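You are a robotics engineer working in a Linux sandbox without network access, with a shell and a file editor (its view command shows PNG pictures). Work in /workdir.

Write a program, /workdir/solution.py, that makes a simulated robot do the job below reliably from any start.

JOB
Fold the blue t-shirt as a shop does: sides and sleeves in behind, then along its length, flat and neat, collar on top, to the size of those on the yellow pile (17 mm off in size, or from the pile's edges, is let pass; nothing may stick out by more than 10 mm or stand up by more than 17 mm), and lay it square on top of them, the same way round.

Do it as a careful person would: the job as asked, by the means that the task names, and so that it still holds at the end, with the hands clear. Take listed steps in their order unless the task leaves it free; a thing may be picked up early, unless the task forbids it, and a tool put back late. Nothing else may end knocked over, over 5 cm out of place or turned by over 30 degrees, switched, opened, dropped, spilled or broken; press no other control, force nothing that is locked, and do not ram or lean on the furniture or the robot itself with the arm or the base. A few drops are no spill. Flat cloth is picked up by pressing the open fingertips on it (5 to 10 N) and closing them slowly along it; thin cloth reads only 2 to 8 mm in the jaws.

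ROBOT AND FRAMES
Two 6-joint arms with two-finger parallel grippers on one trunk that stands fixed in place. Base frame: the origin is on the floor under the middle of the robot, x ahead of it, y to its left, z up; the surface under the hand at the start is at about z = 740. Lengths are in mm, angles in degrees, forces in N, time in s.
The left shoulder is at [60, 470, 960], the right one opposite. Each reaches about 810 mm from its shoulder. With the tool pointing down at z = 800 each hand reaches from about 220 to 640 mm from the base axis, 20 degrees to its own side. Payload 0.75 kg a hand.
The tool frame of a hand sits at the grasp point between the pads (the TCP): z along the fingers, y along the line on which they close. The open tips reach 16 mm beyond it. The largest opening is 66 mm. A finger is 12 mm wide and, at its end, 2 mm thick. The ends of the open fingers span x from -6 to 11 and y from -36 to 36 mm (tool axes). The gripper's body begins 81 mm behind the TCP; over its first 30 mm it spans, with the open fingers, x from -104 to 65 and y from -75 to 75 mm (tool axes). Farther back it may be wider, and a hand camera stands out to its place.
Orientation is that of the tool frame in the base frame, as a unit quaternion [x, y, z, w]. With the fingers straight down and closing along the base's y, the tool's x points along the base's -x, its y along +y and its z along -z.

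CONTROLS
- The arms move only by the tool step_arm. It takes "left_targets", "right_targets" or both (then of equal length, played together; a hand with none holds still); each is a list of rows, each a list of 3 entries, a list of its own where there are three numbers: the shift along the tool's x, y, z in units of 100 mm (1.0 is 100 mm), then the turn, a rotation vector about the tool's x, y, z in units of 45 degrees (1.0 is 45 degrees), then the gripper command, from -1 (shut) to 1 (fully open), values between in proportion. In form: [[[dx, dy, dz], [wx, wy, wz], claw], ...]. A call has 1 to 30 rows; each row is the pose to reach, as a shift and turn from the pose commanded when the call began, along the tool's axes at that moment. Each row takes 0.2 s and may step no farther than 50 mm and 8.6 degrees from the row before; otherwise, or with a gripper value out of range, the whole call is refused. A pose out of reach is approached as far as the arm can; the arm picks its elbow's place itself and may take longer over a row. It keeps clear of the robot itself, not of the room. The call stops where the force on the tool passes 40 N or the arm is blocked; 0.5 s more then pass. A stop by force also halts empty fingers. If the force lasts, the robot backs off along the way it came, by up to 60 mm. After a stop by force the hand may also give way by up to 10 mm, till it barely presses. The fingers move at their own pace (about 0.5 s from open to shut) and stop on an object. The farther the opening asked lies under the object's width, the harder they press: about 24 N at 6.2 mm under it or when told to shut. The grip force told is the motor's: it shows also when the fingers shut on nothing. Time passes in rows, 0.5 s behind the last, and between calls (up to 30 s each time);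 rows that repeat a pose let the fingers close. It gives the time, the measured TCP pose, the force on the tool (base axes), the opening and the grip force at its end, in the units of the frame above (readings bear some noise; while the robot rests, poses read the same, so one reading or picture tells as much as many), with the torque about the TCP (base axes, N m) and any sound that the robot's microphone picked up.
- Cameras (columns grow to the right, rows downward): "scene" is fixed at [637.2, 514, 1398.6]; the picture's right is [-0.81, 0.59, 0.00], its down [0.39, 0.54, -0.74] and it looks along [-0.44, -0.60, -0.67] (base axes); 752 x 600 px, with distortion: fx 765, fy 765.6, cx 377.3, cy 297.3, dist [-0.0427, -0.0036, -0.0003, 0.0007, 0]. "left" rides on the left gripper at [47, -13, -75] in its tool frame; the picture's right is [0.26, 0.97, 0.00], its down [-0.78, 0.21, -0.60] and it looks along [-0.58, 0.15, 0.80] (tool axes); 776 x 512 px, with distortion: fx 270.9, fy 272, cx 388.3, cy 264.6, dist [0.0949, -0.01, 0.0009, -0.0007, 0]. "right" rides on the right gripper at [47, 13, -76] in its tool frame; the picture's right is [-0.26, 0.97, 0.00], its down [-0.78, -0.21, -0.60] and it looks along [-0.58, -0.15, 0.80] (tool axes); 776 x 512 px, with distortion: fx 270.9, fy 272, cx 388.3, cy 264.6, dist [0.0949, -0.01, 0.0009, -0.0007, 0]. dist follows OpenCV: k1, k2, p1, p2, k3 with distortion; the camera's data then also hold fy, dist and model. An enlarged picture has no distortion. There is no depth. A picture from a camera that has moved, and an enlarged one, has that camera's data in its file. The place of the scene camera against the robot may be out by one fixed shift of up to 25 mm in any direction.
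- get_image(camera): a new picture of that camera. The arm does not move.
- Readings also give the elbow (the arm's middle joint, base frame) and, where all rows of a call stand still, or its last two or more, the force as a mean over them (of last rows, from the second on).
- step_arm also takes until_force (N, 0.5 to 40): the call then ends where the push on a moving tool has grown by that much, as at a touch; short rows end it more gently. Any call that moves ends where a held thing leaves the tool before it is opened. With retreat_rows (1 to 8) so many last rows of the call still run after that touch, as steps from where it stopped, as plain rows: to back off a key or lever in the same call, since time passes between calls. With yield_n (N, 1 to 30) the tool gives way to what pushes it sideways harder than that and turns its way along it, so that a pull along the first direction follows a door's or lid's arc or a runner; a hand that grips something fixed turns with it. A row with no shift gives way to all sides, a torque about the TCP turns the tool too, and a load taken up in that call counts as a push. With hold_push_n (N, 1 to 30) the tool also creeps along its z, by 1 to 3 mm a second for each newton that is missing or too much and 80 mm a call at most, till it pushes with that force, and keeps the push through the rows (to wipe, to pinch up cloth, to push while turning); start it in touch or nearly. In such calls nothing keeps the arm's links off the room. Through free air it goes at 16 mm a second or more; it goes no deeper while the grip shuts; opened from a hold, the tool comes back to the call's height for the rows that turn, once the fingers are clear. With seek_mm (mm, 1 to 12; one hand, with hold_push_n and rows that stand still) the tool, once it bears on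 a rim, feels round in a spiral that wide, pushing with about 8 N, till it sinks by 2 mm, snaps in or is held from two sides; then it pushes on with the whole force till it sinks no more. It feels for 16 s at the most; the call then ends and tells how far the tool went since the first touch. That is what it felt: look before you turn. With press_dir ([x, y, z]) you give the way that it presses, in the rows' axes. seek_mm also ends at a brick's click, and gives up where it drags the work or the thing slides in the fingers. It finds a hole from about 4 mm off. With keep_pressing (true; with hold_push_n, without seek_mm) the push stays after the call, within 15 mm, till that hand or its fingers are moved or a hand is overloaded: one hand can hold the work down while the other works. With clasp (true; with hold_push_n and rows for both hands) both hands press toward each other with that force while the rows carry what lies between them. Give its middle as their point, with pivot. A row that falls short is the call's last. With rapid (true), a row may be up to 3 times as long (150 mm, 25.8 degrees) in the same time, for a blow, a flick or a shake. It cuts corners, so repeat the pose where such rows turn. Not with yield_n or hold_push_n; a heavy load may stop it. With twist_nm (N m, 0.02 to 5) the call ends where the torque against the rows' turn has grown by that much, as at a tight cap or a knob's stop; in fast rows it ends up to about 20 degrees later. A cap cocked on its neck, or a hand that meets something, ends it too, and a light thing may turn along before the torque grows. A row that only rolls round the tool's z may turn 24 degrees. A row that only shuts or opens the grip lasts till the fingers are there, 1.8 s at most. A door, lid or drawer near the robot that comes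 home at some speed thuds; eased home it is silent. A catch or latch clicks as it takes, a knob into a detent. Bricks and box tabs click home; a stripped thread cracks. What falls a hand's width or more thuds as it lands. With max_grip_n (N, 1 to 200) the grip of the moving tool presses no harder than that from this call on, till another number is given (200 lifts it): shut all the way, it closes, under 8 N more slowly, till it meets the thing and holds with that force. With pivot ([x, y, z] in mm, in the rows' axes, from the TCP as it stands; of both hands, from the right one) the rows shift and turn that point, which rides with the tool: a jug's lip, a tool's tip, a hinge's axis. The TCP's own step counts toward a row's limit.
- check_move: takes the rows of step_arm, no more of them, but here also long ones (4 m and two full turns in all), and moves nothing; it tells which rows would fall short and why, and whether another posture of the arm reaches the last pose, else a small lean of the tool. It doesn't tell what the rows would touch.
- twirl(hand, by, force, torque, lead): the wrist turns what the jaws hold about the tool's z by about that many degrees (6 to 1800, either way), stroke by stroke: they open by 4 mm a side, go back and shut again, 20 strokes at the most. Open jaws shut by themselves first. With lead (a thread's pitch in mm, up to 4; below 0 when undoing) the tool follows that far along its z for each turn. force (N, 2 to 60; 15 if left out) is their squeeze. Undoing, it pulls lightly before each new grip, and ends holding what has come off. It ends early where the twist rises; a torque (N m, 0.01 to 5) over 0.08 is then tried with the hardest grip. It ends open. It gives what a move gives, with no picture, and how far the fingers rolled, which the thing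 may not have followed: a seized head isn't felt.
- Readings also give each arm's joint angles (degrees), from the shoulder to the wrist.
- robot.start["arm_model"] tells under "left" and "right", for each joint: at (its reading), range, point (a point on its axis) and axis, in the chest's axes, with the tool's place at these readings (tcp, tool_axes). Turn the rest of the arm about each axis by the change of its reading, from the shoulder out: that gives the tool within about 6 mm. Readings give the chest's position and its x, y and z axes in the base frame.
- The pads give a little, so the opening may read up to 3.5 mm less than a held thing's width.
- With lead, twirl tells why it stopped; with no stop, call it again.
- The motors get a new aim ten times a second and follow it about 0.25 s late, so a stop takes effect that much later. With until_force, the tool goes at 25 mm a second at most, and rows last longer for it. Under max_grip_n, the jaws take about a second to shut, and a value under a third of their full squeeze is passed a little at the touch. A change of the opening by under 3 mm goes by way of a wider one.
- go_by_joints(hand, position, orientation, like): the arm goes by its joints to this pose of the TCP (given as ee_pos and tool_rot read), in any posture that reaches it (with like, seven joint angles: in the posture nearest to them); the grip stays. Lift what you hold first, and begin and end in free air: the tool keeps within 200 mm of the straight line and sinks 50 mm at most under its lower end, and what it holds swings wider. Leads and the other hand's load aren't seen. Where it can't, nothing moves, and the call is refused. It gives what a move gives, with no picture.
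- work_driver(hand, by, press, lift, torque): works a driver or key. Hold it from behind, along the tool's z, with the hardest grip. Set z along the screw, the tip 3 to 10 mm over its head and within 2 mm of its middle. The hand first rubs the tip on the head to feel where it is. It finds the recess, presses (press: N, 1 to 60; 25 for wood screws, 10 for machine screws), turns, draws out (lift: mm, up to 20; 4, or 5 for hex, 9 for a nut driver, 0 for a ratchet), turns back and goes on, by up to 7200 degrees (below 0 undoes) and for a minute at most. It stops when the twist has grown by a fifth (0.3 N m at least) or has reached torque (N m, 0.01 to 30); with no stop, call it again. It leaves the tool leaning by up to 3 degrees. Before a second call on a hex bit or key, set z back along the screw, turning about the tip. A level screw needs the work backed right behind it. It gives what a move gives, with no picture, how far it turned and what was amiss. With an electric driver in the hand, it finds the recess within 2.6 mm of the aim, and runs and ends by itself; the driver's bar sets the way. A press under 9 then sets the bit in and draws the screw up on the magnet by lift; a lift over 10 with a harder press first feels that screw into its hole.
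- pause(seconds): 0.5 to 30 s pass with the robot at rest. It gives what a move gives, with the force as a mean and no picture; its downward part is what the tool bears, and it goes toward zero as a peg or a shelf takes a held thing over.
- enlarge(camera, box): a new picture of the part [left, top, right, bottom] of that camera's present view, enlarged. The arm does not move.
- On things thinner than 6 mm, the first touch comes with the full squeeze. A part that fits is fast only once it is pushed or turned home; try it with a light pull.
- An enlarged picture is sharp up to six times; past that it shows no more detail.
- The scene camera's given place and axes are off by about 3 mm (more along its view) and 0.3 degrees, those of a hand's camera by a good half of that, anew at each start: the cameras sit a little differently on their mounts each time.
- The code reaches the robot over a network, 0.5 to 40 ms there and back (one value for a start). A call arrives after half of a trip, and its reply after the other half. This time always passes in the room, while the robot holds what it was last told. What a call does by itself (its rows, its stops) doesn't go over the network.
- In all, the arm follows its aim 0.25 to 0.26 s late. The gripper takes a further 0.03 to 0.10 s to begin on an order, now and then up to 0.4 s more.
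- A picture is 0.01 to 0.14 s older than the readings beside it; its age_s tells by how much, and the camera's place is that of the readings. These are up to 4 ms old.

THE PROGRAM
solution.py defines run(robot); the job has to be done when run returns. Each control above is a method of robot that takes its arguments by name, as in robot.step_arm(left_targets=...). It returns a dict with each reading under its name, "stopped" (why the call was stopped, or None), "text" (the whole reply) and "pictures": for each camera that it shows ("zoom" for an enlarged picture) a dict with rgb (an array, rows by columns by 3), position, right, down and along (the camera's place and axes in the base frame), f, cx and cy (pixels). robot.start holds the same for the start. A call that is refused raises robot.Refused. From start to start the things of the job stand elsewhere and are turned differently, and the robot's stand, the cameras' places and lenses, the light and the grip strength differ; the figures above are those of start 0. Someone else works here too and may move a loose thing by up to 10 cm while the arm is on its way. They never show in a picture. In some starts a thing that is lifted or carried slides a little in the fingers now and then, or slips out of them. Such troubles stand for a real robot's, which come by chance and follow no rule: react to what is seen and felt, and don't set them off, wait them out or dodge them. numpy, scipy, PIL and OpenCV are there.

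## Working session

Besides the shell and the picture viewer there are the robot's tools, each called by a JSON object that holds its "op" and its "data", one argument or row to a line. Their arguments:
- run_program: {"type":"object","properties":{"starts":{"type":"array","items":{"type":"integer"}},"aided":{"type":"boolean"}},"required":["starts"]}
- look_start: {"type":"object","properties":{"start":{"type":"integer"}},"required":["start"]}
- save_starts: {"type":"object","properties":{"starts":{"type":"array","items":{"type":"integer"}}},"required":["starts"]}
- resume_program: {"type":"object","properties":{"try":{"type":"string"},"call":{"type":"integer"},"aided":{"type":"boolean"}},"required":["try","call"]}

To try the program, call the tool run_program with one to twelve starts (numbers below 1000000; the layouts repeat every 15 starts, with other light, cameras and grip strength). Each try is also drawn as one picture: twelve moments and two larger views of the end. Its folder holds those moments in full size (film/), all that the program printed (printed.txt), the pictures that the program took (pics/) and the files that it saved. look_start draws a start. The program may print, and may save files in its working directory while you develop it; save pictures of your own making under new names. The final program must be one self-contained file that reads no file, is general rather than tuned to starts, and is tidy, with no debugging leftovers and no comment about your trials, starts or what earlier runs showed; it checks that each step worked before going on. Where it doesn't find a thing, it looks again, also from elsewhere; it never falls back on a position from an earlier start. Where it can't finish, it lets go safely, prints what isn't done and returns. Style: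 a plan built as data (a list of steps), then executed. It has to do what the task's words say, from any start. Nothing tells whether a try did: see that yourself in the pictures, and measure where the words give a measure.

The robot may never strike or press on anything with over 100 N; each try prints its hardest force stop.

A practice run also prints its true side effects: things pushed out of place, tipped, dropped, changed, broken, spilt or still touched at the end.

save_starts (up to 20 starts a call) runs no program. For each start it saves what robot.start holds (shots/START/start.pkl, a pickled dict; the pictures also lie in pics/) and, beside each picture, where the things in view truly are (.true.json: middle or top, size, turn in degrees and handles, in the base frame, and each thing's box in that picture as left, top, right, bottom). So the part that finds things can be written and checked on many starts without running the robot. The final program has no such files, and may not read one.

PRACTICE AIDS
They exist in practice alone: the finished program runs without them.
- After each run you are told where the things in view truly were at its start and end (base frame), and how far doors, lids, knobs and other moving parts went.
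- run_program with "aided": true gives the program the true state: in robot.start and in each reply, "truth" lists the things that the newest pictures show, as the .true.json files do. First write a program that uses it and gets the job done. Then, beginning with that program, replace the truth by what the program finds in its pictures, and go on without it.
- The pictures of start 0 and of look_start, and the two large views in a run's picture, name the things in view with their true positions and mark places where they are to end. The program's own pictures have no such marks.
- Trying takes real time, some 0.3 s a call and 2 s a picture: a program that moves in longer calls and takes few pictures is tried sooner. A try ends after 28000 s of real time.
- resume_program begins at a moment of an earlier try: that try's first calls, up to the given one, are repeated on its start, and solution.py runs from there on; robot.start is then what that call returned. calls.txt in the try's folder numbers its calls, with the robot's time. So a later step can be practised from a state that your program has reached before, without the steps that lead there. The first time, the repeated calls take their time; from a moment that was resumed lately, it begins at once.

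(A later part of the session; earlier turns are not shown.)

View /workdir/view/a.png

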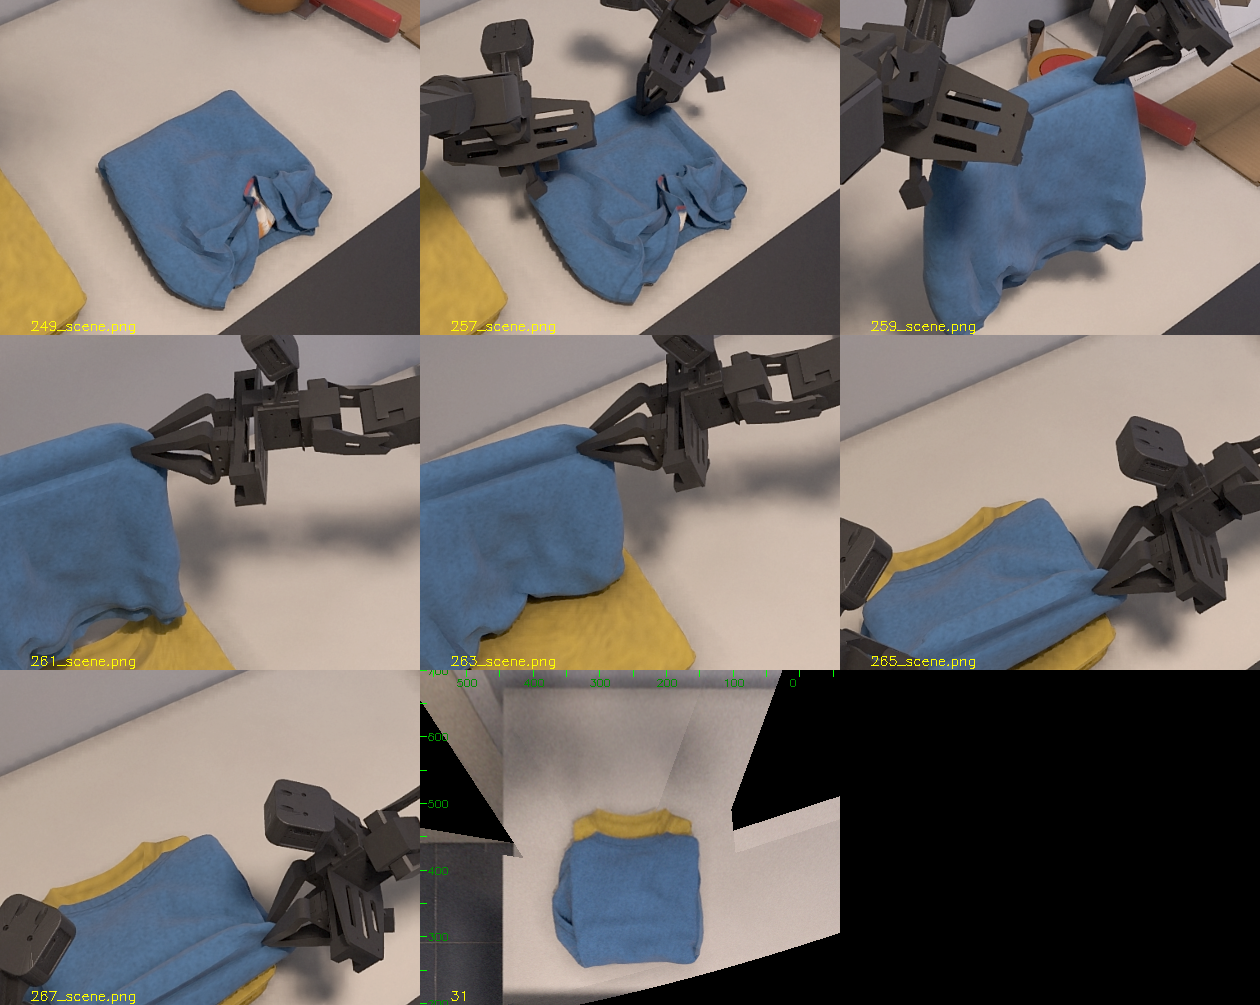

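```bash
cd /workdir; ls; wc -l src/*.py; cat dev/p.py; cat src/e_steps.py src/f_plan.py
```

```text
build.py
dev
old
pics
runs
shots
solution.py
src
start0
view
  187 src/a_geometry.py
  143 src/b_arms.py
  223 src/c_vision.py
  215 src/d_skills.py
  318 src/e_steps.py
   59 src/f_plan.py
 1145 total
P.update(lay=[(212,385),(300,350),(450,225),(580,95),(655,8)])
P.update(dx=-15, fold=dict(left=98,right=100), end=dict(left=30,right=16), in0=16, out=2, short=46, s2=14, in2=22, tilt=25, out2=6, back=26)
P.update(path=[(180,240),(180,205),(155,175),(85,135),(15,70),(0,28)])
STOP_AT=('put_pile_back',)

# ---------------------------------------------------------------- steps

class Job:
    """What the steps hand on to one another."""

    def __init__(self, robot):
        self.arms = Arms(robot)
        self.lane = 0.0
        self.first_pinch = None
        self.holder = None
        self.held_by_tip = False
        self.hem_hand = None
        self.span = None
        self.ahead = 0.0
        self.pile = None
        self.pile_shift = np.zeros(2)

    @property
    def centre(self):
        return float(np.clip(self.lane - 35, -140, 0))

    @property
    def middle(self):
        """The part of the lane where both hands reach the far corners."""
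        return float(np.clip(self.lane, -170, 60))


def calibrate(job):
    arms, views = job.arms, {hand: [] for hand in HANDS}
    for hand in HANDS:
        arms.take_aim(hand)
    for x, y, z, yaw, lean in ((330, 300, 1100, 0, 0), (420, 340, 1130, 65, 45), (400, 300, 1000, 20, 15),
                               (330, 260, 970, -65, 15), (330, 280, 1100, -95, 30)):
        arms.swing({hand: (mirrored(hand, x, y, z), tool(SIDE[hand] * yaw, lean)) for hand in HANDS}, jaws=OPEN)
        for hand in HANDS:
            views[hand].append(arms.look(hand))
    for hand in HANDS:
        arms.zero[hand] = joint_zeros(views[hand])
    job.lane = free_lane(views["left"] + views["right"])
    log('zero', arms.zero, 'lane', job.lane)  #dbg


def lift(job, hand):
    """Raise one hand with its cloth towards the middle of the lane."""
    arms = job.arms
    above = at((arms.place(hand)[:2] + (440, job.middle / 2)) / 2, 1080)
    arms.trace([arms.shifted({hand: 70 * UP}), {hand: (above, leaned(hand, above, tool(bearing(hand, above)), 30))}])


def pick_up(job):
    arms = job.arms
    if job.first_pinch:
        (hand, spot), heights, job.first_pinch = job.first_pinch, [TABLE], None
    else:
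        views = overlook(arms, job.lane)
        depth = ndimage.distance_transform_edt(shirt_map(views, TABLE + 25))
        inner = GRID[depth > 0.6 * depth.max()]
        spot = inner[np.linalg.norm(inner - (400, 0), axis=1).argmin()]
        hand, heights = "left" if spot[1] > 0 else "right", [TABLE + 25, TABLE]
    arms.swing({OTHER[hand]: rest_pose(OTHER[hand])})
    for z in heights:
        if pinch(arms, {hand: (at(spot, z), pinch_axes(hand, at(spot, z)), 50)}, press=z == TABLE):
            break
    check_hold(arms, [hand])
    lift(job, hand)
    job.holder, job.held_by_tip, job.hem_hand = hand, False, None


def take_diagonal(job):
    """From tip to lowest tip, until the hands hold a hem corner and the opposite sleeve."""
    arms = job.arms
    for _ in range(7):
        hang(arms, job.holder)
        span = grab_lowest(arms, job.holder)
        log('span', span)  #dbg
        if span is None:
            continue
        points = {hand: np.array([470, job.middle / 2 + SIDE[hand] * max(span - 50, 240) / 2, 1230]) for hand in HANDS}
        arms.swing({hand: (point, leaned(hand, point, tool(bearing(hand, point)), 40)) for hand, point in points.items()})
        check_hold(arms)
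        if job.held_by_tip and span > 440:
            job.span = span
            return
        arms.shift({job.holder: 20 * UP}, 40, jaws=OPEN)
        job.holder, job.held_by_tip, job.hem_hand = OTHER[job.holder], True, None
    raise Setback("the shirt does not hang out to its full length")


def take_sleeves(job):
    """Lay the loose sleeve on the table and change the hem corner for it: it lies on that corner's side."""
    arms = job.arms

    def station(x, z):
        return abreast(x, job.middle, z, job.span - 10, 50 if x > 450 else 70, 15 if x > 450 else 0)

    arms.trace([station(520, 1140)], rest=3)
    arms.trace([station(515, 1080), station(400, 920), station(325, 860), station(285, 835)], 160)
    check_hold(arms)
    hand = job.hem_hand or job.holder
    let_go(arms, [hand])
    point = np.array([400, job.middle + SIDE[hand] * 200, 1150])
    arms.swing({hand: (point, leaned(hand, point, tool(-25 * SIDE[hand], 12)))}, jaws=OPEN)
    view = arms.look(hand)
    points = GRID[shirt_map([view])]
    points = points[SIDE[hand] * (points[:, 1] - job.middle) > -170]
    tip = outermost(points, heading(0), 12)
    log('far tip', hand, tip - (0, job.middle))  #dbg
    if SIDE[hand] * (tip[1] - job.middle) < 0:
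        job.holder = job.hem_hand = OTHER[hand]
        lift(job, job.holder)
        return take_diagonal
    tip = outermost(points, heading(15 * SIDE[hand]))
    outward = angle_of(tip - points[np.linalg.norm(points - tip, axis=1) < 50].mean(0))
    spot = at(tip - 14 * heading(outward), TABLE)
    pinch(arms, {hand: (spot, pinch_axes(hand, spot, outward, 1.5), 44)})
    check_hold(arms)
    arms.shift({hand: 80 * UP for hand in HANDS})


def lay_by_sleeves(job):
    """Spread the hem out, away from the robot."""
    arms = job.arms

    def station(x, z):
        return abreast(x, job.middle, z, 400, 50 if x > 450 else 70, 15 if x > 450 else 0)

    arms.trace([station(430, 1100), station(515, 1170)], rest=4)
    arms.trace([station(510, 1100), station(380, 935), station(315, 870), station(280, 825)], 160)
    check_hold(arms)
    let_go(arms, HANDS)


def take_hem(job):
    """Pinch both hem corners, provided that the front lies down; else begin again with the hands changed over."""
    arms = job.arms
    views = overlook(arms, job.middle)
    mask = shirt_map(views)
    points = GRID[mask]
    points = points[points[:, 0] > points[:, 0].max() - 130]
    corners = {hand: outermost(points, heading(40 * SIDE[hand])) for hand in HANDS}
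    across, middle = corners["left"] - corners["right"], (corners["left"] + corners["right"]) / 2
    ahead = angle_of(across) - 90
    log('hem', corners, length(across), ahead, 'print', print_area(views, mask))  #dbg
    if not 270 < length(across) < 350 or abs(ahead) > 30:
        raise Setback("the hem does not lie spread out")
    if print_area(views, mask) > 250:
        hand = "left" if middle[1] > 0 else "right"
        job.first_pinch = hand, middle - 70 * heading(ahead) - 100 * heading(ahead + 90 * SIDE[hand])
        return pick_up
    outward = {hand: ahead + 45 * SIDE[hand] for hand in HANDS}
    spots = {hand: at(corners[hand] - 6 * heading(outward[hand]), TABLE) for hand in HANDS}
    pinch(arms, {hand: (spots[hand], pinch_axes(hand, spots[hand], outward[hand]), 34) for hand in HANDS},
          closer_tip(outward, 6))
    check_hold(arms)
    job.span = length(fingertips(arms, "left") - fingertips(arms, "right"))
    arms.shift({hand: 70 * UP for hand in HANDS})


def lay_by_hem(job):
    """Draw the shirt flat, front down, with its collar at the table's near edge."""
    arms = job.arms

    def station(x, height):
        return abreast(x, job.centre, TABLE + 32 + height, job.span + 10, 60 if x < 500 else 45)

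    arms.trace([station(440, 250), station(300, 470), station(215, 470)], rest=4)
    peek(arms, 'hang')  #dbg
    arms.trace([station(x, height) for x, height in P['lay']], 140)
    check_hold(arms)
    let_go(arms, HANDS)


def survey(job, z=TABLE + 6):
    return Outline(shirt_map(overlook(job.arms, job.centre), z), job.ahead)


def fold_sleeve(job, hand):
    arms, side, shirt = job.arms, SIDE[hand], survey(job)
    if hand == "left":
        job.ahead = shirt.straighten((24, 48), (260, 380))
        line = shirt.middle(260, 380)
    else:
        line = shirt.edge("left", 60, 160) - PACKET[1] / 2
    grip = shirt.edge(hand, 142, 158) - 8 * side
    spot = at(shirt.point(150, grip), TABLE)
    log('sleeve', hand, shirt.near, shirt.ahead, line, grip)  #dbg
    pinch(arms, {hand: (spot, pinch_axes(hand, spot, job.ahead + 90, least=40), 44)})
    check_hold(arms, [hand])
    fold_over(arms, hand, spot[:2], shirt.point(150 + P['dx'], 2 * (line + side * P['fold'][hand]) - grip), 58)


def fold_corner(job, hand):
    arms, side, shirt = job.arms, SIDE[hand], survey(job)
    job.ahead = shirt.straighten((40, 80), (160, 200))
    points = shirt.points[shirt.local[:, 0] > shirt.near + shirt.size[0] - 90]
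    tip = outermost(points, heading(job.ahead + 65 * side))
    outward = angle_of(tip - points[np.linalg.norm(points - tip, axis=1) < 50].mean(0))
    spot = at(tip - 10 * heading(outward), TABLE)
    log('corner', hand, shirt.ahead, shirt.middle(60, 200), spot, outward, 'widths', [shirt.width(a, a + 20) for a in range(30, 380, 50)])  #dbg
    pinch(arms, {hand: (spot, pinch_axes(hand, spot, outward), 44)})
    check_hold(arms, [hand])
    fold_over(arms, hand, spot[:2], shirt.point(395, shirt.middle(60, 200) + side * P['end'][hand]), 40)


def fold_left_sleeve(job):
    return fold_sleeve(job, "left")


def fold_right_sleeve(job):
    return fold_sleeve(job, "right")


def fold_left_corner(job):
    return fold_corner(job, "left")


def fold_right_corner(job):
    return fold_corner(job, "right")


def fold_length(job):
    """Turn the hem over onto the shoulders, so that it ends a little short of the collar."""
    arms, strip = job.arms, survey(job, TABLE + 14)
    job.ahead = strip.straighten((40, 80), (240, 320))
    peek(arms, 'strip')  #dbg
    log('strip', strip.near, strip.size, strip.ahead, 'widths', [strip.width(a, a + 20) for a in range(30, 390, 50)], 'middles', [strip.middle(a, a + 20) for a in range(30, 390, 50)])  #dbg
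    outward = {hand: job.ahead + 50 * SIDE[hand] for hand in HANDS}
    spots = {hand: at(outermost(strip.points, heading(outward[hand])) - P['in0'] * heading(outward[hand]), TABLE) for hand in HANDS}
    log('spots', spots)  #dbg
    pinch(arms, {hand: (spots[hand], pinch_axes(hand, spots[hand], outward[hand], least=36), 50) for hand in HANDS})
    log('widths', [arms.reading[h + '_width'] for h in HANDS]); peek(arms, 'pinched')  #dbg
    check_hold(arms)
    start, end = (spots["left"] + spots["right"])[:2] / 2, strip.point(P['short'], strip.middle(40, 200))
    half = length(spots["left"] - spots["right"]) / 2 + P['out']

    def station(part, height):
        middle = start + part * (end - start)
        return {hand: held(at(middle + SIDE[hand] * half * strip.axes[1], TABLE + height),
                           sideways(hand, job.ahead, 45 + 45 * part, 45, 0)) for hand in HANDS}

    arms.trace([station(0.02, 45), station(0.15, 115), station(0.45, 155)], 100)
    peek(arms, 'mid')  #dbg
    arms.trace([station(0.75, 130), station(0.95, 70), station(1, 38)], 100)
    check_hold(arms)
    peek(arms, 'laid')  #dbg
    let_go(arms, HANDS, 36)


def find_pile(job):
    job.pile = pile_outline(view_pile(job.arms, job.pile.centre))
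    log('pile', job.pile.centre, job.pile.ahead, job.pile.size); peek(job.arms, 'pile')  #dbg
    return job.pile


def move_pile(job, shift):
    before = job.pile.centre
    push_pile(job.arms, before, job.pile.ahead, shift)
    job.pile_shift = job.pile_shift + find_pile(job).centre - before


def draw_pile_near(job):
    """Slide the pile to where the right hand, too, can lay the packet on it."""
    for _ in range(2):
        if not _: job.arms.swing({"right": rest_pose("right")})
        pile = find_pile(job) if not _ else job.pile
        reach = pile.centre + np.array([PACKET[0] / 2 - P['s2'], -65]) @ pile.axes - SHOULDER["right"][:2]
        if length(reach) < 772:
            return
        move_pile(job, (760 - length(reach)) / (reach @ pile.axes[1] / length(reach)) * pile.axes[1])


def lay_on_pile(job):
    """Take the packet by its fold, let it hang, and lay it down the other way up, collar first."""
    arms, pile = job.arms, job.pile
    packet = Outline(shirt_map(overlook(arms, job.centre), TABLE + 18))
    grip = packet.size[0] - P['s2']
    line, half = packet.middle(grip - 30, grip - 10), packet.width(grip - 30, grip - 10) / 2 - P['in2']
    log('packet', packet.centre, packet.ahead, packet.size, 'widths', [packet.width(a, a + 10) for a in range(20, 200, 40)], 'middles', [packet.middle(a, a + 10) for a in range(20, 200, 40)]); peek(arms, 'packet')  #dbg
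    if P.get('stop'): return  #dbg
    pinch(arms, {hand: (at(packet.point(grip, line + SIDE[hand] * half), TABLE + 6),
                        sideways(hand, packet.ahead, 58, 26, -P['tilt']), OPEN) for hand in HANDS})
    log('widths', [arms.reading[h + '_width'] for h in HANDS]); peek(arms, 'pinched')  #dbg
    check_hold(arms)
    spread = half + P['out2']

    def station(middle, ahead, z, leans):
        return {hand: held(at(middle + SIDE[hand] * spread * heading(ahead + 90), z), sideways(hand, ahead, 58, lean, 0))
                for hand, lean in zip(HANDS, leans)}

    arms.trace([station(packet.point(grip - back, line), packet.ahead, TABLE + height, (lean, lean))
                for back, height, lean in ((5, 60, 28), (35, 135, 32), (80, 205, 36), (90, 290, 42))], 100)
    peek(arms, 'hung')  #dbg
    goal = pile.centre - (PACKET[0] / 2 - P['back']) * pile.axes[0]

    def over(on, height):
        return station(goal + on * pile.axes[0], pile.ahead, TABLE + PILE_HEIGHT + height, (35 + height / 15, 46 + height / 5.5))

    arms.trace([over(*P['path'][0])], 120)
    check_hold(arms)
    peek(arms, 'over')  #dbg
    arms.trace([over(*stop) for stop in P['path'][1:3]], 80)
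    peek(arms, 'touch')  #dbg
    arms.trace([over(*stop) for stop in P['path'][3:-1]], 80)
    peek(arms, 'low')  #dbg
    last = over(*P['path'][-1])
    arms.trace([{hand: (point + arms.aim(hand)[0] - arms.place(hand), axes) for hand, (point, axes) in last.items()}], 50)
    log('miss', {h: arms.place(h) - last[h][0] for h in HANDS}); peek(arms, 'laid')  #dbg
    let_go(arms, HANDS, 50)
    arms.swing({"right": rest_pose("right")})
    done = Outline(shirt_map(view_pile(arms, pile.centre), TABLE + PILE_HEIGHT + 18), pile.ahead)  #dbg
    log('done', done.centre - pile.centre, done.size); peek(arms, 'done')  #dbg


def put_pile_back(job):
    if length(job.pile_shift) > 12:
        push_pile(job.arms, job.pile.centre, job.pile.ahead, -job.pile_shift)
        view_pile(job.arms, job.pile.centre - job.pile_shift); peek(job.arms, 'back')  #dbg

# ---------------------------------------------------------------- plan

PLAN = [
    ("find the joints' errors and the free part of the table", calibrate),
    ("pick the shirt up", pick_up),
    ("hold it by a hem corner and the opposite sleeve", take_diagonal),
    ("hold it by both sleeves", take_sleeves),
    ("spread the hem out", lay_by_sleeves),
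    ("hold it by both hem corners", take_hem),
    ("lay it flat, front down", lay_by_hem),
    ("fold the left side and sleeve in", fold_left_sleeve),
    ("fold the right side and sleeve in", fold_right_sleeve),
    ("fold the left hem corner in", fold_left_corner),
    ("fold the right hem corner in", fold_right_corner),
    ("fold it along its length", fold_length),
    ("bring the pile within reach of both hands", draw_pile_near),
    ("lay the packet on the pile", lay_on_pile),
    ("slide the pile back to its place", put_pile_back),
]
MOST_STEPS = 70


def recover(job):
    """After a setback: the step to go on with."""
    arms = job.arms
    holding = [hand for hand in HANDS if arms.holds(hand)]
    free = [hand for hand in HANDS if hand not in holding[:1]]
    let_go(arms, free, OPEN)
    arms.swing({hand: rest_pose(hand) for hand in free})
    if not holding:
        return pick_up
    job.holder, job.held_by_tip, job.hem_hand = holding[0], False, None
    lift(job, job.holder)
    return take_diagonal


def run(robot):
    job = Job(robot)
    actions = [action for _, action in PLAN]
    index = 0
    if 'RESUME' in globals(): index = RESUME(job, actions)  #dbg
    for _ in range(MOST_STEPS):
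        name, action = PLAN[index]
        log('=====', action.__name__, 'call', robot._n, 't', job.arms.reading.get('time'))  #dbg
        pickle.dump(({k: (vars(v) if k == 'pile' and v else v) for k, v in vars(job).items() if k != 'arms'}, dict({k: getattr(job.arms, k) for k in ('zero', 'sent', 'jaws')}, reading={k: v for k, v in job.arms.reading.items() if k != 'pictures'}), action.__name__), open('state_%d.pkl' % robot._n, 'wb'))  #dbg
        if action.__name__ in globals().get('STOP_AT', ()): return  #dbg
        try:
            again = action(job)
        except Setback as setback:
            print(f"{name}: {setback}")
            log('SETBACK', setback)  #dbg
            job.setbacks = getattr(job, 'setbacks', 0) + 1  #dbg
            if job.setbacks > globals().get('SETBACKS', 0): return  #dbg
            again = recover(job)
        index = actions.index(again) if again else index + 1
        if index == len(PLAN):
            log('===== end call', robot._n)  #dbg
            return
```

```bash
cd /workdir; cat src/d_skills.py src/b_arms.py
```

```text
# ---------------------------------------------------------------- skills

def mirrored(hand, x, y, z):
    return np.array([x, SIDE[hand] * y, z], float)


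def rest_pose(hand):
    return mirrored(hand, 330, 300, 1100), tool()


def overlook(arms, lane):
    """Pictures of the table round the lane from both hands."""
    views = []
    for x, lean in ((385, 10), (290, 0)):
        points = {hand: mirrored(hand, x, max(SIDE[hand] * lane + 170, 130), 1180) for hand in HANDS}
        arms.swing({hand: (point, leaned(hand, point, tool(-20 * SIDE[hand], lean))) for hand, point in points.items()},
                   jaws=OPEN)
        views += [arms.look(hand) for hand in HANDS]
    return views


def fingertips(arms, hand):
    point, axes = arms.pose(hand)
    return point + FINGERTIP * axes[:, 2]


def shut(arms, hands, rows=5):
    """Close the jaws slowly; whether each hand has got cloth."""
    arms.play({hand: [(arms.sent[hand] + arms.zero[hand], arms.jaws[hand] * max(0.0, 1 - row / rows))
                      for row in range(1, rows + 2)] for hand in hands})
    return all(arms.holds(hand) for hand in hands)


def pinch(arms, grips, refine=None, press=True):
    """Pinch flat cloth. grips: {hand: (spot for the fingertips, tool axes, opening)}.

    refine(hand, view, spot) gives a better spot from a close look.
    """
    spots = {hand: np.array(grip[0], float) for hand, grip in grips.items()}
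    arms.swing({hand: (spot - FINGERTIP * axes[:, 2] + 75 * UP, axes) for hand, (spot, axes, _) in grips.items()},
               jaws=OPEN)
    arms.shift({hand: -35 * UP for hand in grips}, 120)
    if refine:
        spots = {hand: at(refine(hand, arms.look(hand), spot[:2]), spot[2]) for hand, spot in spots.items()}
    misses = {hand: spots[hand] + 40 * UP - fingertips(arms, hand) for hand in grips}
    arms.shift({hand: miss + 15 * UP for hand, miss in misses.items()}, jaws={h: g[2] for h, g in grips.items()})
    arms.shift({hand: -51 * UP for hand in grips}, 120)
    for _ in range(9 if press else 0):
        loose = [hand for hand in grips if arms.lift_force(hand) < 5 or fingertips(arms, hand)[2] > spots[hand][2] + 20]
        if not loose:
            break
        arms.shift({hand: -4 * UP for hand in loose})
    log('pinch miss', {h: fingertips(arms, h) - spots[h] for h in grips})  #dbg
    return shut(arms, list(grips))


def let_go(arms, hands, opening=28):
    """Open a little and draw the fingers straight back, then up."""
    arms.shift({hand: 2 * UP for hand in hands}, 5, jaws=opening, ease=False)
    back = {hand: -35 * arms.aim(hand)[1][:, 2] for hand in hands}
    arms.trace([arms.shifted(back), arms.shifted({hand: 2 * back[hand] + 40 * UP for hand in hands})], 150)


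def check_hold(arms, hands=HANDS):
    if not all(arms.holds(hand) for hand in hands):
        raise Setback("the cloth slipped out of the fingers")


def abreast(x, y, z, spacing, yaw, least=0):
    """Poses of both hands side by side, turned towards each other by yaw."""
    points = {hand: np.array([x, y + SIDE[hand] * spacing / 2, z]) for hand in HANDS}
    return {hand: (point, leaned(hand, point, tool(-yaw * SIDE[hand]), least)) for hand, point in points.items()}


def carrying(hand, grip, upright, least=0):
    """The pose that holds pinched cloth at a point, leaned no more than needed."""
    axes = leaned(hand, grip - GRIP_DEPTH * upright[:, 2] / 2, upright, least)
    return grip - GRIP_DEPTH * axes[:, 2], axes


def level_pose(hand, point, lean=80):
    return point, tool(bearing(hand, point), lean)


def hang(arms, holder):
    """Hold the shirt up high by one hand, the other out of its way."""
    free = OTHER[holder]
    arms.swing({holder: level_pose(holder, mirrored(holder, 420, 20, 1390), 86),
                free: level_pose(free, mirrored(free, 400, 290, 1020), 70)},
               jaws={holder: SHUT, free: OPEN}, rest=4)
    check_hold(arms, [holder])


def grab_lowest(arms, holder):
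    """Take the hanging shirt's lowest tip with the free hand; gives the length of cloth between the hands."""
    hand = OTHER[holder]

    def before(target):
        point, axes = level_pose(hand, target)
        return point - 140 * axes[:, 2] - 10 * UP, axes

    arms.swing({hand: before(at(arms.place(holder), 925))}, jaws=OPEN)
    for _ in range(3):
        top, front = arms.place(holder), arms.look(hand)
        points = hanging_cloth([front], top)
        tip = lowest(points[np.abs((points - top)[:, :2] @ heading(bearing(hand, top))) < 12])
        if tip[2] < 955 or top[2] < 1180:
            break
        arms.swing({holder: level_pose(holder, at(top, max(1170, top[2] + 915 - tip[2])))}, 150, rest=2)
    aside = at(tip + mirrored(hand, 10, 240, 0), max(tip[2], 850) + 65)
    arms.swing({hand: (aside, tool(bearing(hand, aside) - 38 * SIDE[hand], 78))})
    side = arms.look(hand)
    tip = lowest(hanging_cloth([front, side], top))
    log('tip', tip)  #dbg
    if tip[2] < 845:
        raise Setback("the tip hangs too low to be taken")
    arms.swing({hand: before(tip + 16 * UP)}, jaws=OPEN)
    tip = lowest(hanging_cloth([side, arms.look(hand)], top))
    log('tip', tip)  #dbg
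    axes = arms.aim(hand)[1]
    target = tip + 16 * UP + 6 * axes[:, 2] + arms.aim(hand)[0] - arms.place(hand)
    arms.trace([{hand: (target - 70 * axes[:, 2], axes)}, {hand: (target, axes)}], 130)
    if shut(arms, [hand], 3):
        return length(arms.place(hand) - top)
    arms.shift({hand: -110 * axes[:, 2]}, jaws=OPEN)
    return None


def closer_tip(outward, inside, radius=36):
    """A refine for pinch: the spot so far inside the tip of the cloth that points outward."""
    def refine(hand, view, spot):
        direction = heading(outward[hand])
        span = np.arange(-radius, radius + 1.0)
        offsets = np.stack(np.meshgrid(span, span), -1).reshape(-1, 2)
        points = spot + inside * direction + offsets[np.linalg.norm(offsets, axis=1) < radius]
        value, _ = view.sample(view.cloth(), np.column_stack([points, np.full(len(points), TABLE + 5)]))
        if (value > 0.5).sum() < 40:
            return spot
        log('closer', hand, outermost(points[value > 0.5], direction) - inside * direction - spot)  #dbg
        return outermost(points[value > 0.5], direction) - inside * direction
    return refine



def held(tips, axes):
    return tips - FINGERTIP * axes[:, 2], axes


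def fold_over(arms, hand, start, end, height):
    """Carry a pinched edge over an arc and roll it, so that it comes to lie the other way up."""
    axes, stations = arms.aim(hand)[1], []
    for part, rise, roll in ((0.07, 0.45, 0), (0.35, 1, 28), (0.65, 0.85, 56), (0.9, 0.35, 76), (1, 0.12, 80)):
        point, tilted = carrying(hand, at(start + part * (end - start), TABLE + 30 + rise * height), axes)
        stations.append({hand: (point, tilted @ about(2, SIDE[hand] * roll))})
    arms.trace(stations, 110)
    check_hold(arms, [hand])
    peek(arms, 'over')  #dbg
    let_go(arms, [hand])


def scoop(arms, edges, axes, depth, opening):
    """Take both side edges with one finger under each. A fingertip that leads on the table sticks, so it hovers."""
    def pose(hand, inward, z):
        fingers = axes[hand]
        lower = FINGERTIP * fingers[:, 2] - np.sign(fingers[2, 1]) * (opening / 2 + 2) * fingers[:, 1]
        return at(edges[hand] + inward * heading(angle_of(fingers[:, 2])), z) - lower, fingers

    arms.swing({hand: pose(hand, -25, TABLE + 100) for hand in HANDS}, jaws=opening)
    arms.trace([{hand: pose(hand, -19, TABLE + 22) for hand in HANDS}], 120)
    sag = {hand: arms.aim(hand)[0] - arms.place(hand) for hand in HANDS}
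    arms.trace([{hand: (pose(hand, -16, TABLE + 6)[0] + sag[hand], axes[hand]) for hand in HANDS}], 60)
    for _ in range(7):
        loose = [hand for hand in HANDS if arms.lift_force(hand) < 8]
        if not loose:
            break
        arms.shift({hand: -3 * UP for hand in loose})
    touch = {hand: arms.place(hand)[2] for hand in HANDS}
    for deeper, hover in ((0, 4), (7, 3), (14, 2)):
        hands = [hand for hand in HANDS if not arms.holds(hand)]
        if hands:
            arms.trace([{hand: (at(pose(hand, inward, 0)[0], touch[hand] + hover + rise) + sag[hand], axes[hand])
                         for hand in hands} for inward, rise in ((-16, 3), (-8, 0))], 60, jaws=opening)
            arms.shift({hand: (depth + deeper + 8) * at(heading(angle_of(axes[hand][:, 2])), 0) for hand in hands}, 50)
            log('scoop', {h: (arms.place(h) - pose(h, 0, TABLE)[0], arms.place(h)[2] - touch[h], arms.lift_force(h)) for h in hands}); peek(arms, 'scooped')  #dbg
            shut(arms, hands)
            log('widths', [arms.reading[h + '_width'] for h in HANDS])  #dbg
    check_hold(arms)


def view_pile(arms, near):
    """Pictures of the pile from above its near corners."""
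    views = []
    for aside in (-75, 45):
        point = np.array([np.clip(near[0] - 70, 300, 440), near[1] + aside, 1140])
        arms.swing({"left": (point, leaned("left", point, tool()))}, jaws=OPEN)
        views.append(arms.look("left"))
    return views


def push_pile(arms, centre, ahead, shift):
    """Slide the pile with the open fingertips, pushing at its foot and through its middle."""
    way = angle_of(shift)
    normal = way - wrap(way - ahead, 90)
    half = PACKET[round((normal - ahead) / 90) % 2] / 2 + 8
    touch = centre - heading(way) * half / heading(way - normal)[0]
    natural = bearing("left", touch)
    axes = tool(natural + wrap(normal - natural, 180), 30, normal)
    start, end = touch - 22 * heading(way), touch + shift + 5 * heading(way)
    arms.swing({"left": held(at(start, TABLE + 150), axes)}, jaws=OPEN)
    arms.trace([{"left": held(at(start, TABLE + 35), axes)}], 120)
    arms.shift({"left": at(start, TABLE + 15) - fingertips(arms, "left")}, 60)
    arms.shift({"left": at(end - start, 0)}, 50)
    log('pushed', fingertips(arms, 'left'), end)  #dbg
    arms.trace([arms.shifted({"left": at(-20 * heading(way), 10)}), arms.shifted({"left": at(-30 * heading(way), 140)})], 120)

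# ---------------------------------------------------------------- motion

class Arms:
    """Both arms, moved in true poses: the joints' zero errors are taken out of aims and readings."""

    ROW_TIME, ROW_SHIFT, ROW_TURN = 0.2, 46.0, 7.8

    def __init__(self, robot):
        self.robot = robot
        self.reading = robot.start
        self.zero = {hand: np.zeros(6) for hand in HANDS}
        self.sent = {hand: self.read_joints(hand) for hand in HANDS}
        self.jaws = {hand: OPEN for hand in HANDS}
        self.truth = None; self.t0 = time.time()  #dbg

    def read_joints(self, hand):
        return np.delete(self.reading[hand + "_joint angles"], 2) * MIRROR[hand]

    def read_pose(self, hand):
        axes = Rotation.from_quat(self.reading[hand + "_tool_rot"]).as_matrix()
        return np.array(self.reading[hand + "_ee_pos"], float), axes

    def pose(self, hand):
        return forward(hand, self.read_joints(hand) + self.zero[hand])

    def place(self, hand):
        return self.pose(hand)[0]

    def aim(self, hand):
        return forward(hand, self.sent[hand] + self.zero[hand])

    def lift_force(self, hand):
        return self.reading[hand + "_ft_force"][2]

    def holds(self, hand):
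        return self.jaws[hand] == SHUT and self.reading[hand + "_width"] > 0.7

    def go_by_joints(self, hand, q):
        point, axes = forward(hand, q)
        self.reading = self.robot.go_by_joints(
            hand=hand, position=point.tolist(), orientation=Rotation.from_matrix(axes).as_quat().tolist(),
            like=np.insert(q * MIRROR[hand], 2, 0).tolist())
        self.sent[hand] = q

    def take_aim(self, hand):
        """Make the robot's commanded pose a known one: the place where the hand stands."""
        self.sent[hand] = inverse(hand, *self.read_pose(hand), self.read_joints(hand)[3])
        try:
            self.go_by_joints(hand, self.sent[hand])
        except self.robot.Refused:
            pass
            log('take_aim refused', hand)  #dbg

    def play(self, tracks):
        """Send rows of (true joint angles, opening) for one hand or both."""
        for first in range(0, len(next(iter(tracks.values()))), 30):
            chunk = {hand: track[first:first + 30] for hand, track in tracks.items()}
            targets = {}
            for hand, track in chunk.items():
                origin, frame = forward(hand, self.sent[hand])
                targets[hand + "_targets"] = rows = []
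                for q, jaws in track:
                    point, axes = forward(hand, q - self.zero[hand])
                    turn = Rotation.from_matrix(frame.T @ axes).as_rotvec(degrees=True)
                    rows.append([(frame.T @ (point - origin) / 100).tolist(), (turn / 45).tolist(),
                                 float(np.clip(2 * jaws / OPEN - 1, -1, 1))])
            self.reading = self.robot.step_arm(**targets)
            for hand, track in chunk.items():
                self.sent[hand], self.jaws[hand] = track[-1][0] - self.zero[hand], track[-1][1]
                log('  t=%.1f r=%.0f #%d' % (self.reading['time'], time.time() - self.t0, self.robot._n), hand[0], self.aim(hand)[0].round(), 'err', self.place(hand) - self.aim(hand)[0], 'rot %.0f' % turn_between(self.pose(hand)[1], self.aim(hand)[1]), 'w', self.reading[hand + '_width'], 'F', self.reading[hand + '_ft_force'], 'q', track[-1][0].round())  #dbg
            if self.reading["stopped"] or "out of reach" in self.reading["text"]:
                log('STOP', self.reading['text'])  #dbg
                for hand in chunk:
                    self.take_aim(hand)
                raise Setback("a move was cut short")

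    def follow(self, paths, speed, jaws=None, rest=0, ease=True):
        """Run along finely sampled joint paths together, at about the given speed."""
        costs = []
        for hand, path in paths.items():
            poses = [forward(hand, q - self.zero[hand]) for q in path]
            costs.append([max(length(b[0] - a[0]) / min(self.ROW_SHIFT, speed * self.ROW_TIME),
                              turn_between(a[1], b[1]) / self.ROW_TURN, np.abs(v - u).max() / 16, 1e-4)
                          for a, b, u, v in zip(poses, poses[1:], path, path[1:])])
        along = np.r_[0, np.cumsum(np.max(costs, axis=0))]
        ramp = 3.0 if ease and along[-1] > 2 else 1.0
        for count in itertools.count(1):
            pace = np.minimum(1, np.minimum(np.arange(1, count + 1), np.arange(count, 0, -1)) / ramp)
            if pace.sum() >= along[-1]:
                break
        marks = np.cumsum(pace) / pace.sum()
        tracks = {}
        for hand, path in paths.items():
            start = self.jaws[hand]
            end = start if jaws is None else jaws[hand] if isinstance(jaws, dict) else jaws
            track = [(np.array([np.interp(mark * along[-1], along, joint) for joint in np.transpose(path)]),
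                      start + (end - start) * mark) for mark in marks]
            tracks[hand] = track[:-1] + [(track[-1][0], end)] * (1 + rest)
        self.play(tracks)

    def swing(self, goals, speed=240, **how):
        """Go to {hand: (point, axes)} with all joints turning evenly."""
        for hand, goal in goals.items():
            if abs(self.read_joints(hand)[3]) > 90 or abs(self.read_joints(hand)[3] - self.sent[hand][3]) > 60:
                self.go_by_joints(hand, easy_inverse(hand, *goal) - self.zero[hand])
        self.follow({hand: np.linspace(self.sent[hand] + self.zero[hand], easy_inverse(hand, *goal), 40)
                     for hand, goal in goals.items()}, speed, **how)

    def trace(self, stations, speed=180, **how):
        """Go in straight lines through a list of {hand: (point, axes)}."""
        paths = {}
        for hand in stations[0]:
            stops, poses = [self.aim(hand)] + [station[hand] for station in stations], []
            for (p0, a0), (p1, a1) in zip(stops, stops[1:]):
                parts = np.linspace(0, 1, 21)[1:]
                poses += zip(p0 + np.outer(parts, p1 - p0), Slerp([0, 1], Rotation.from_matrix([a0, a1]))(parts).as_matrix())
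            paths[hand] = joint_path(hand, self.sent[hand] + self.zero[hand], poses)
        self.follow(paths, speed, **how)

    def shifted(self, shifts):
        return {hand: (self.aim(hand)[0] + shift, self.aim(hand)[1]) for hand, shift in shifts.items()}

    def shift(self, shifts, speed=150, **how):
        self.trace([self.shifted(shifts)], speed, **how)

    def settle(self, points, rounds=1):
        """Make up for the joints' friction and sag."""
        for _ in range(rounds):
            misses = {hand: point - self.place(hand) for hand, point in points.items()}
            if max(map(length, misses.values())) > 3:
                self.shift(misses)

    def look(self, hand):
        reply = self.robot.get_image(camera=hand)
        for t in reply.get('truth') or []:  #dbg
            if t['name'].startswith('blue'): self.truth = t; log('  truth', {k: t[k] for k in ('own_corners', 'neck', 'lies_open', 'top_z')})  #dbg
        log('  look', hand, self.robot._n, json.dumps([self.read_joints(hand).tolist(), self.zero[hand].round(2).tolist()]))  #dbg
        return View(hand, reply["pictures"][hand], self.read_joints(hand), self.zero[hand])

def peek(arms, tag):  #dbg
    R = arms.robot.get_image(camera='scene').get('truth') or []  #dbg
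    log('peek', tag, [fingertips(arms, h).round() for h in HANDS], *[[t.get(k) for k in ('own_corners', 'neck', 'top_z')] for t in R if t['name'].startswith('blue')], [(t['centre'][:2], t['yaw']) for t in R if 'yellow' in t['name'] and t['centre'][2] > 760])  #dbg
```

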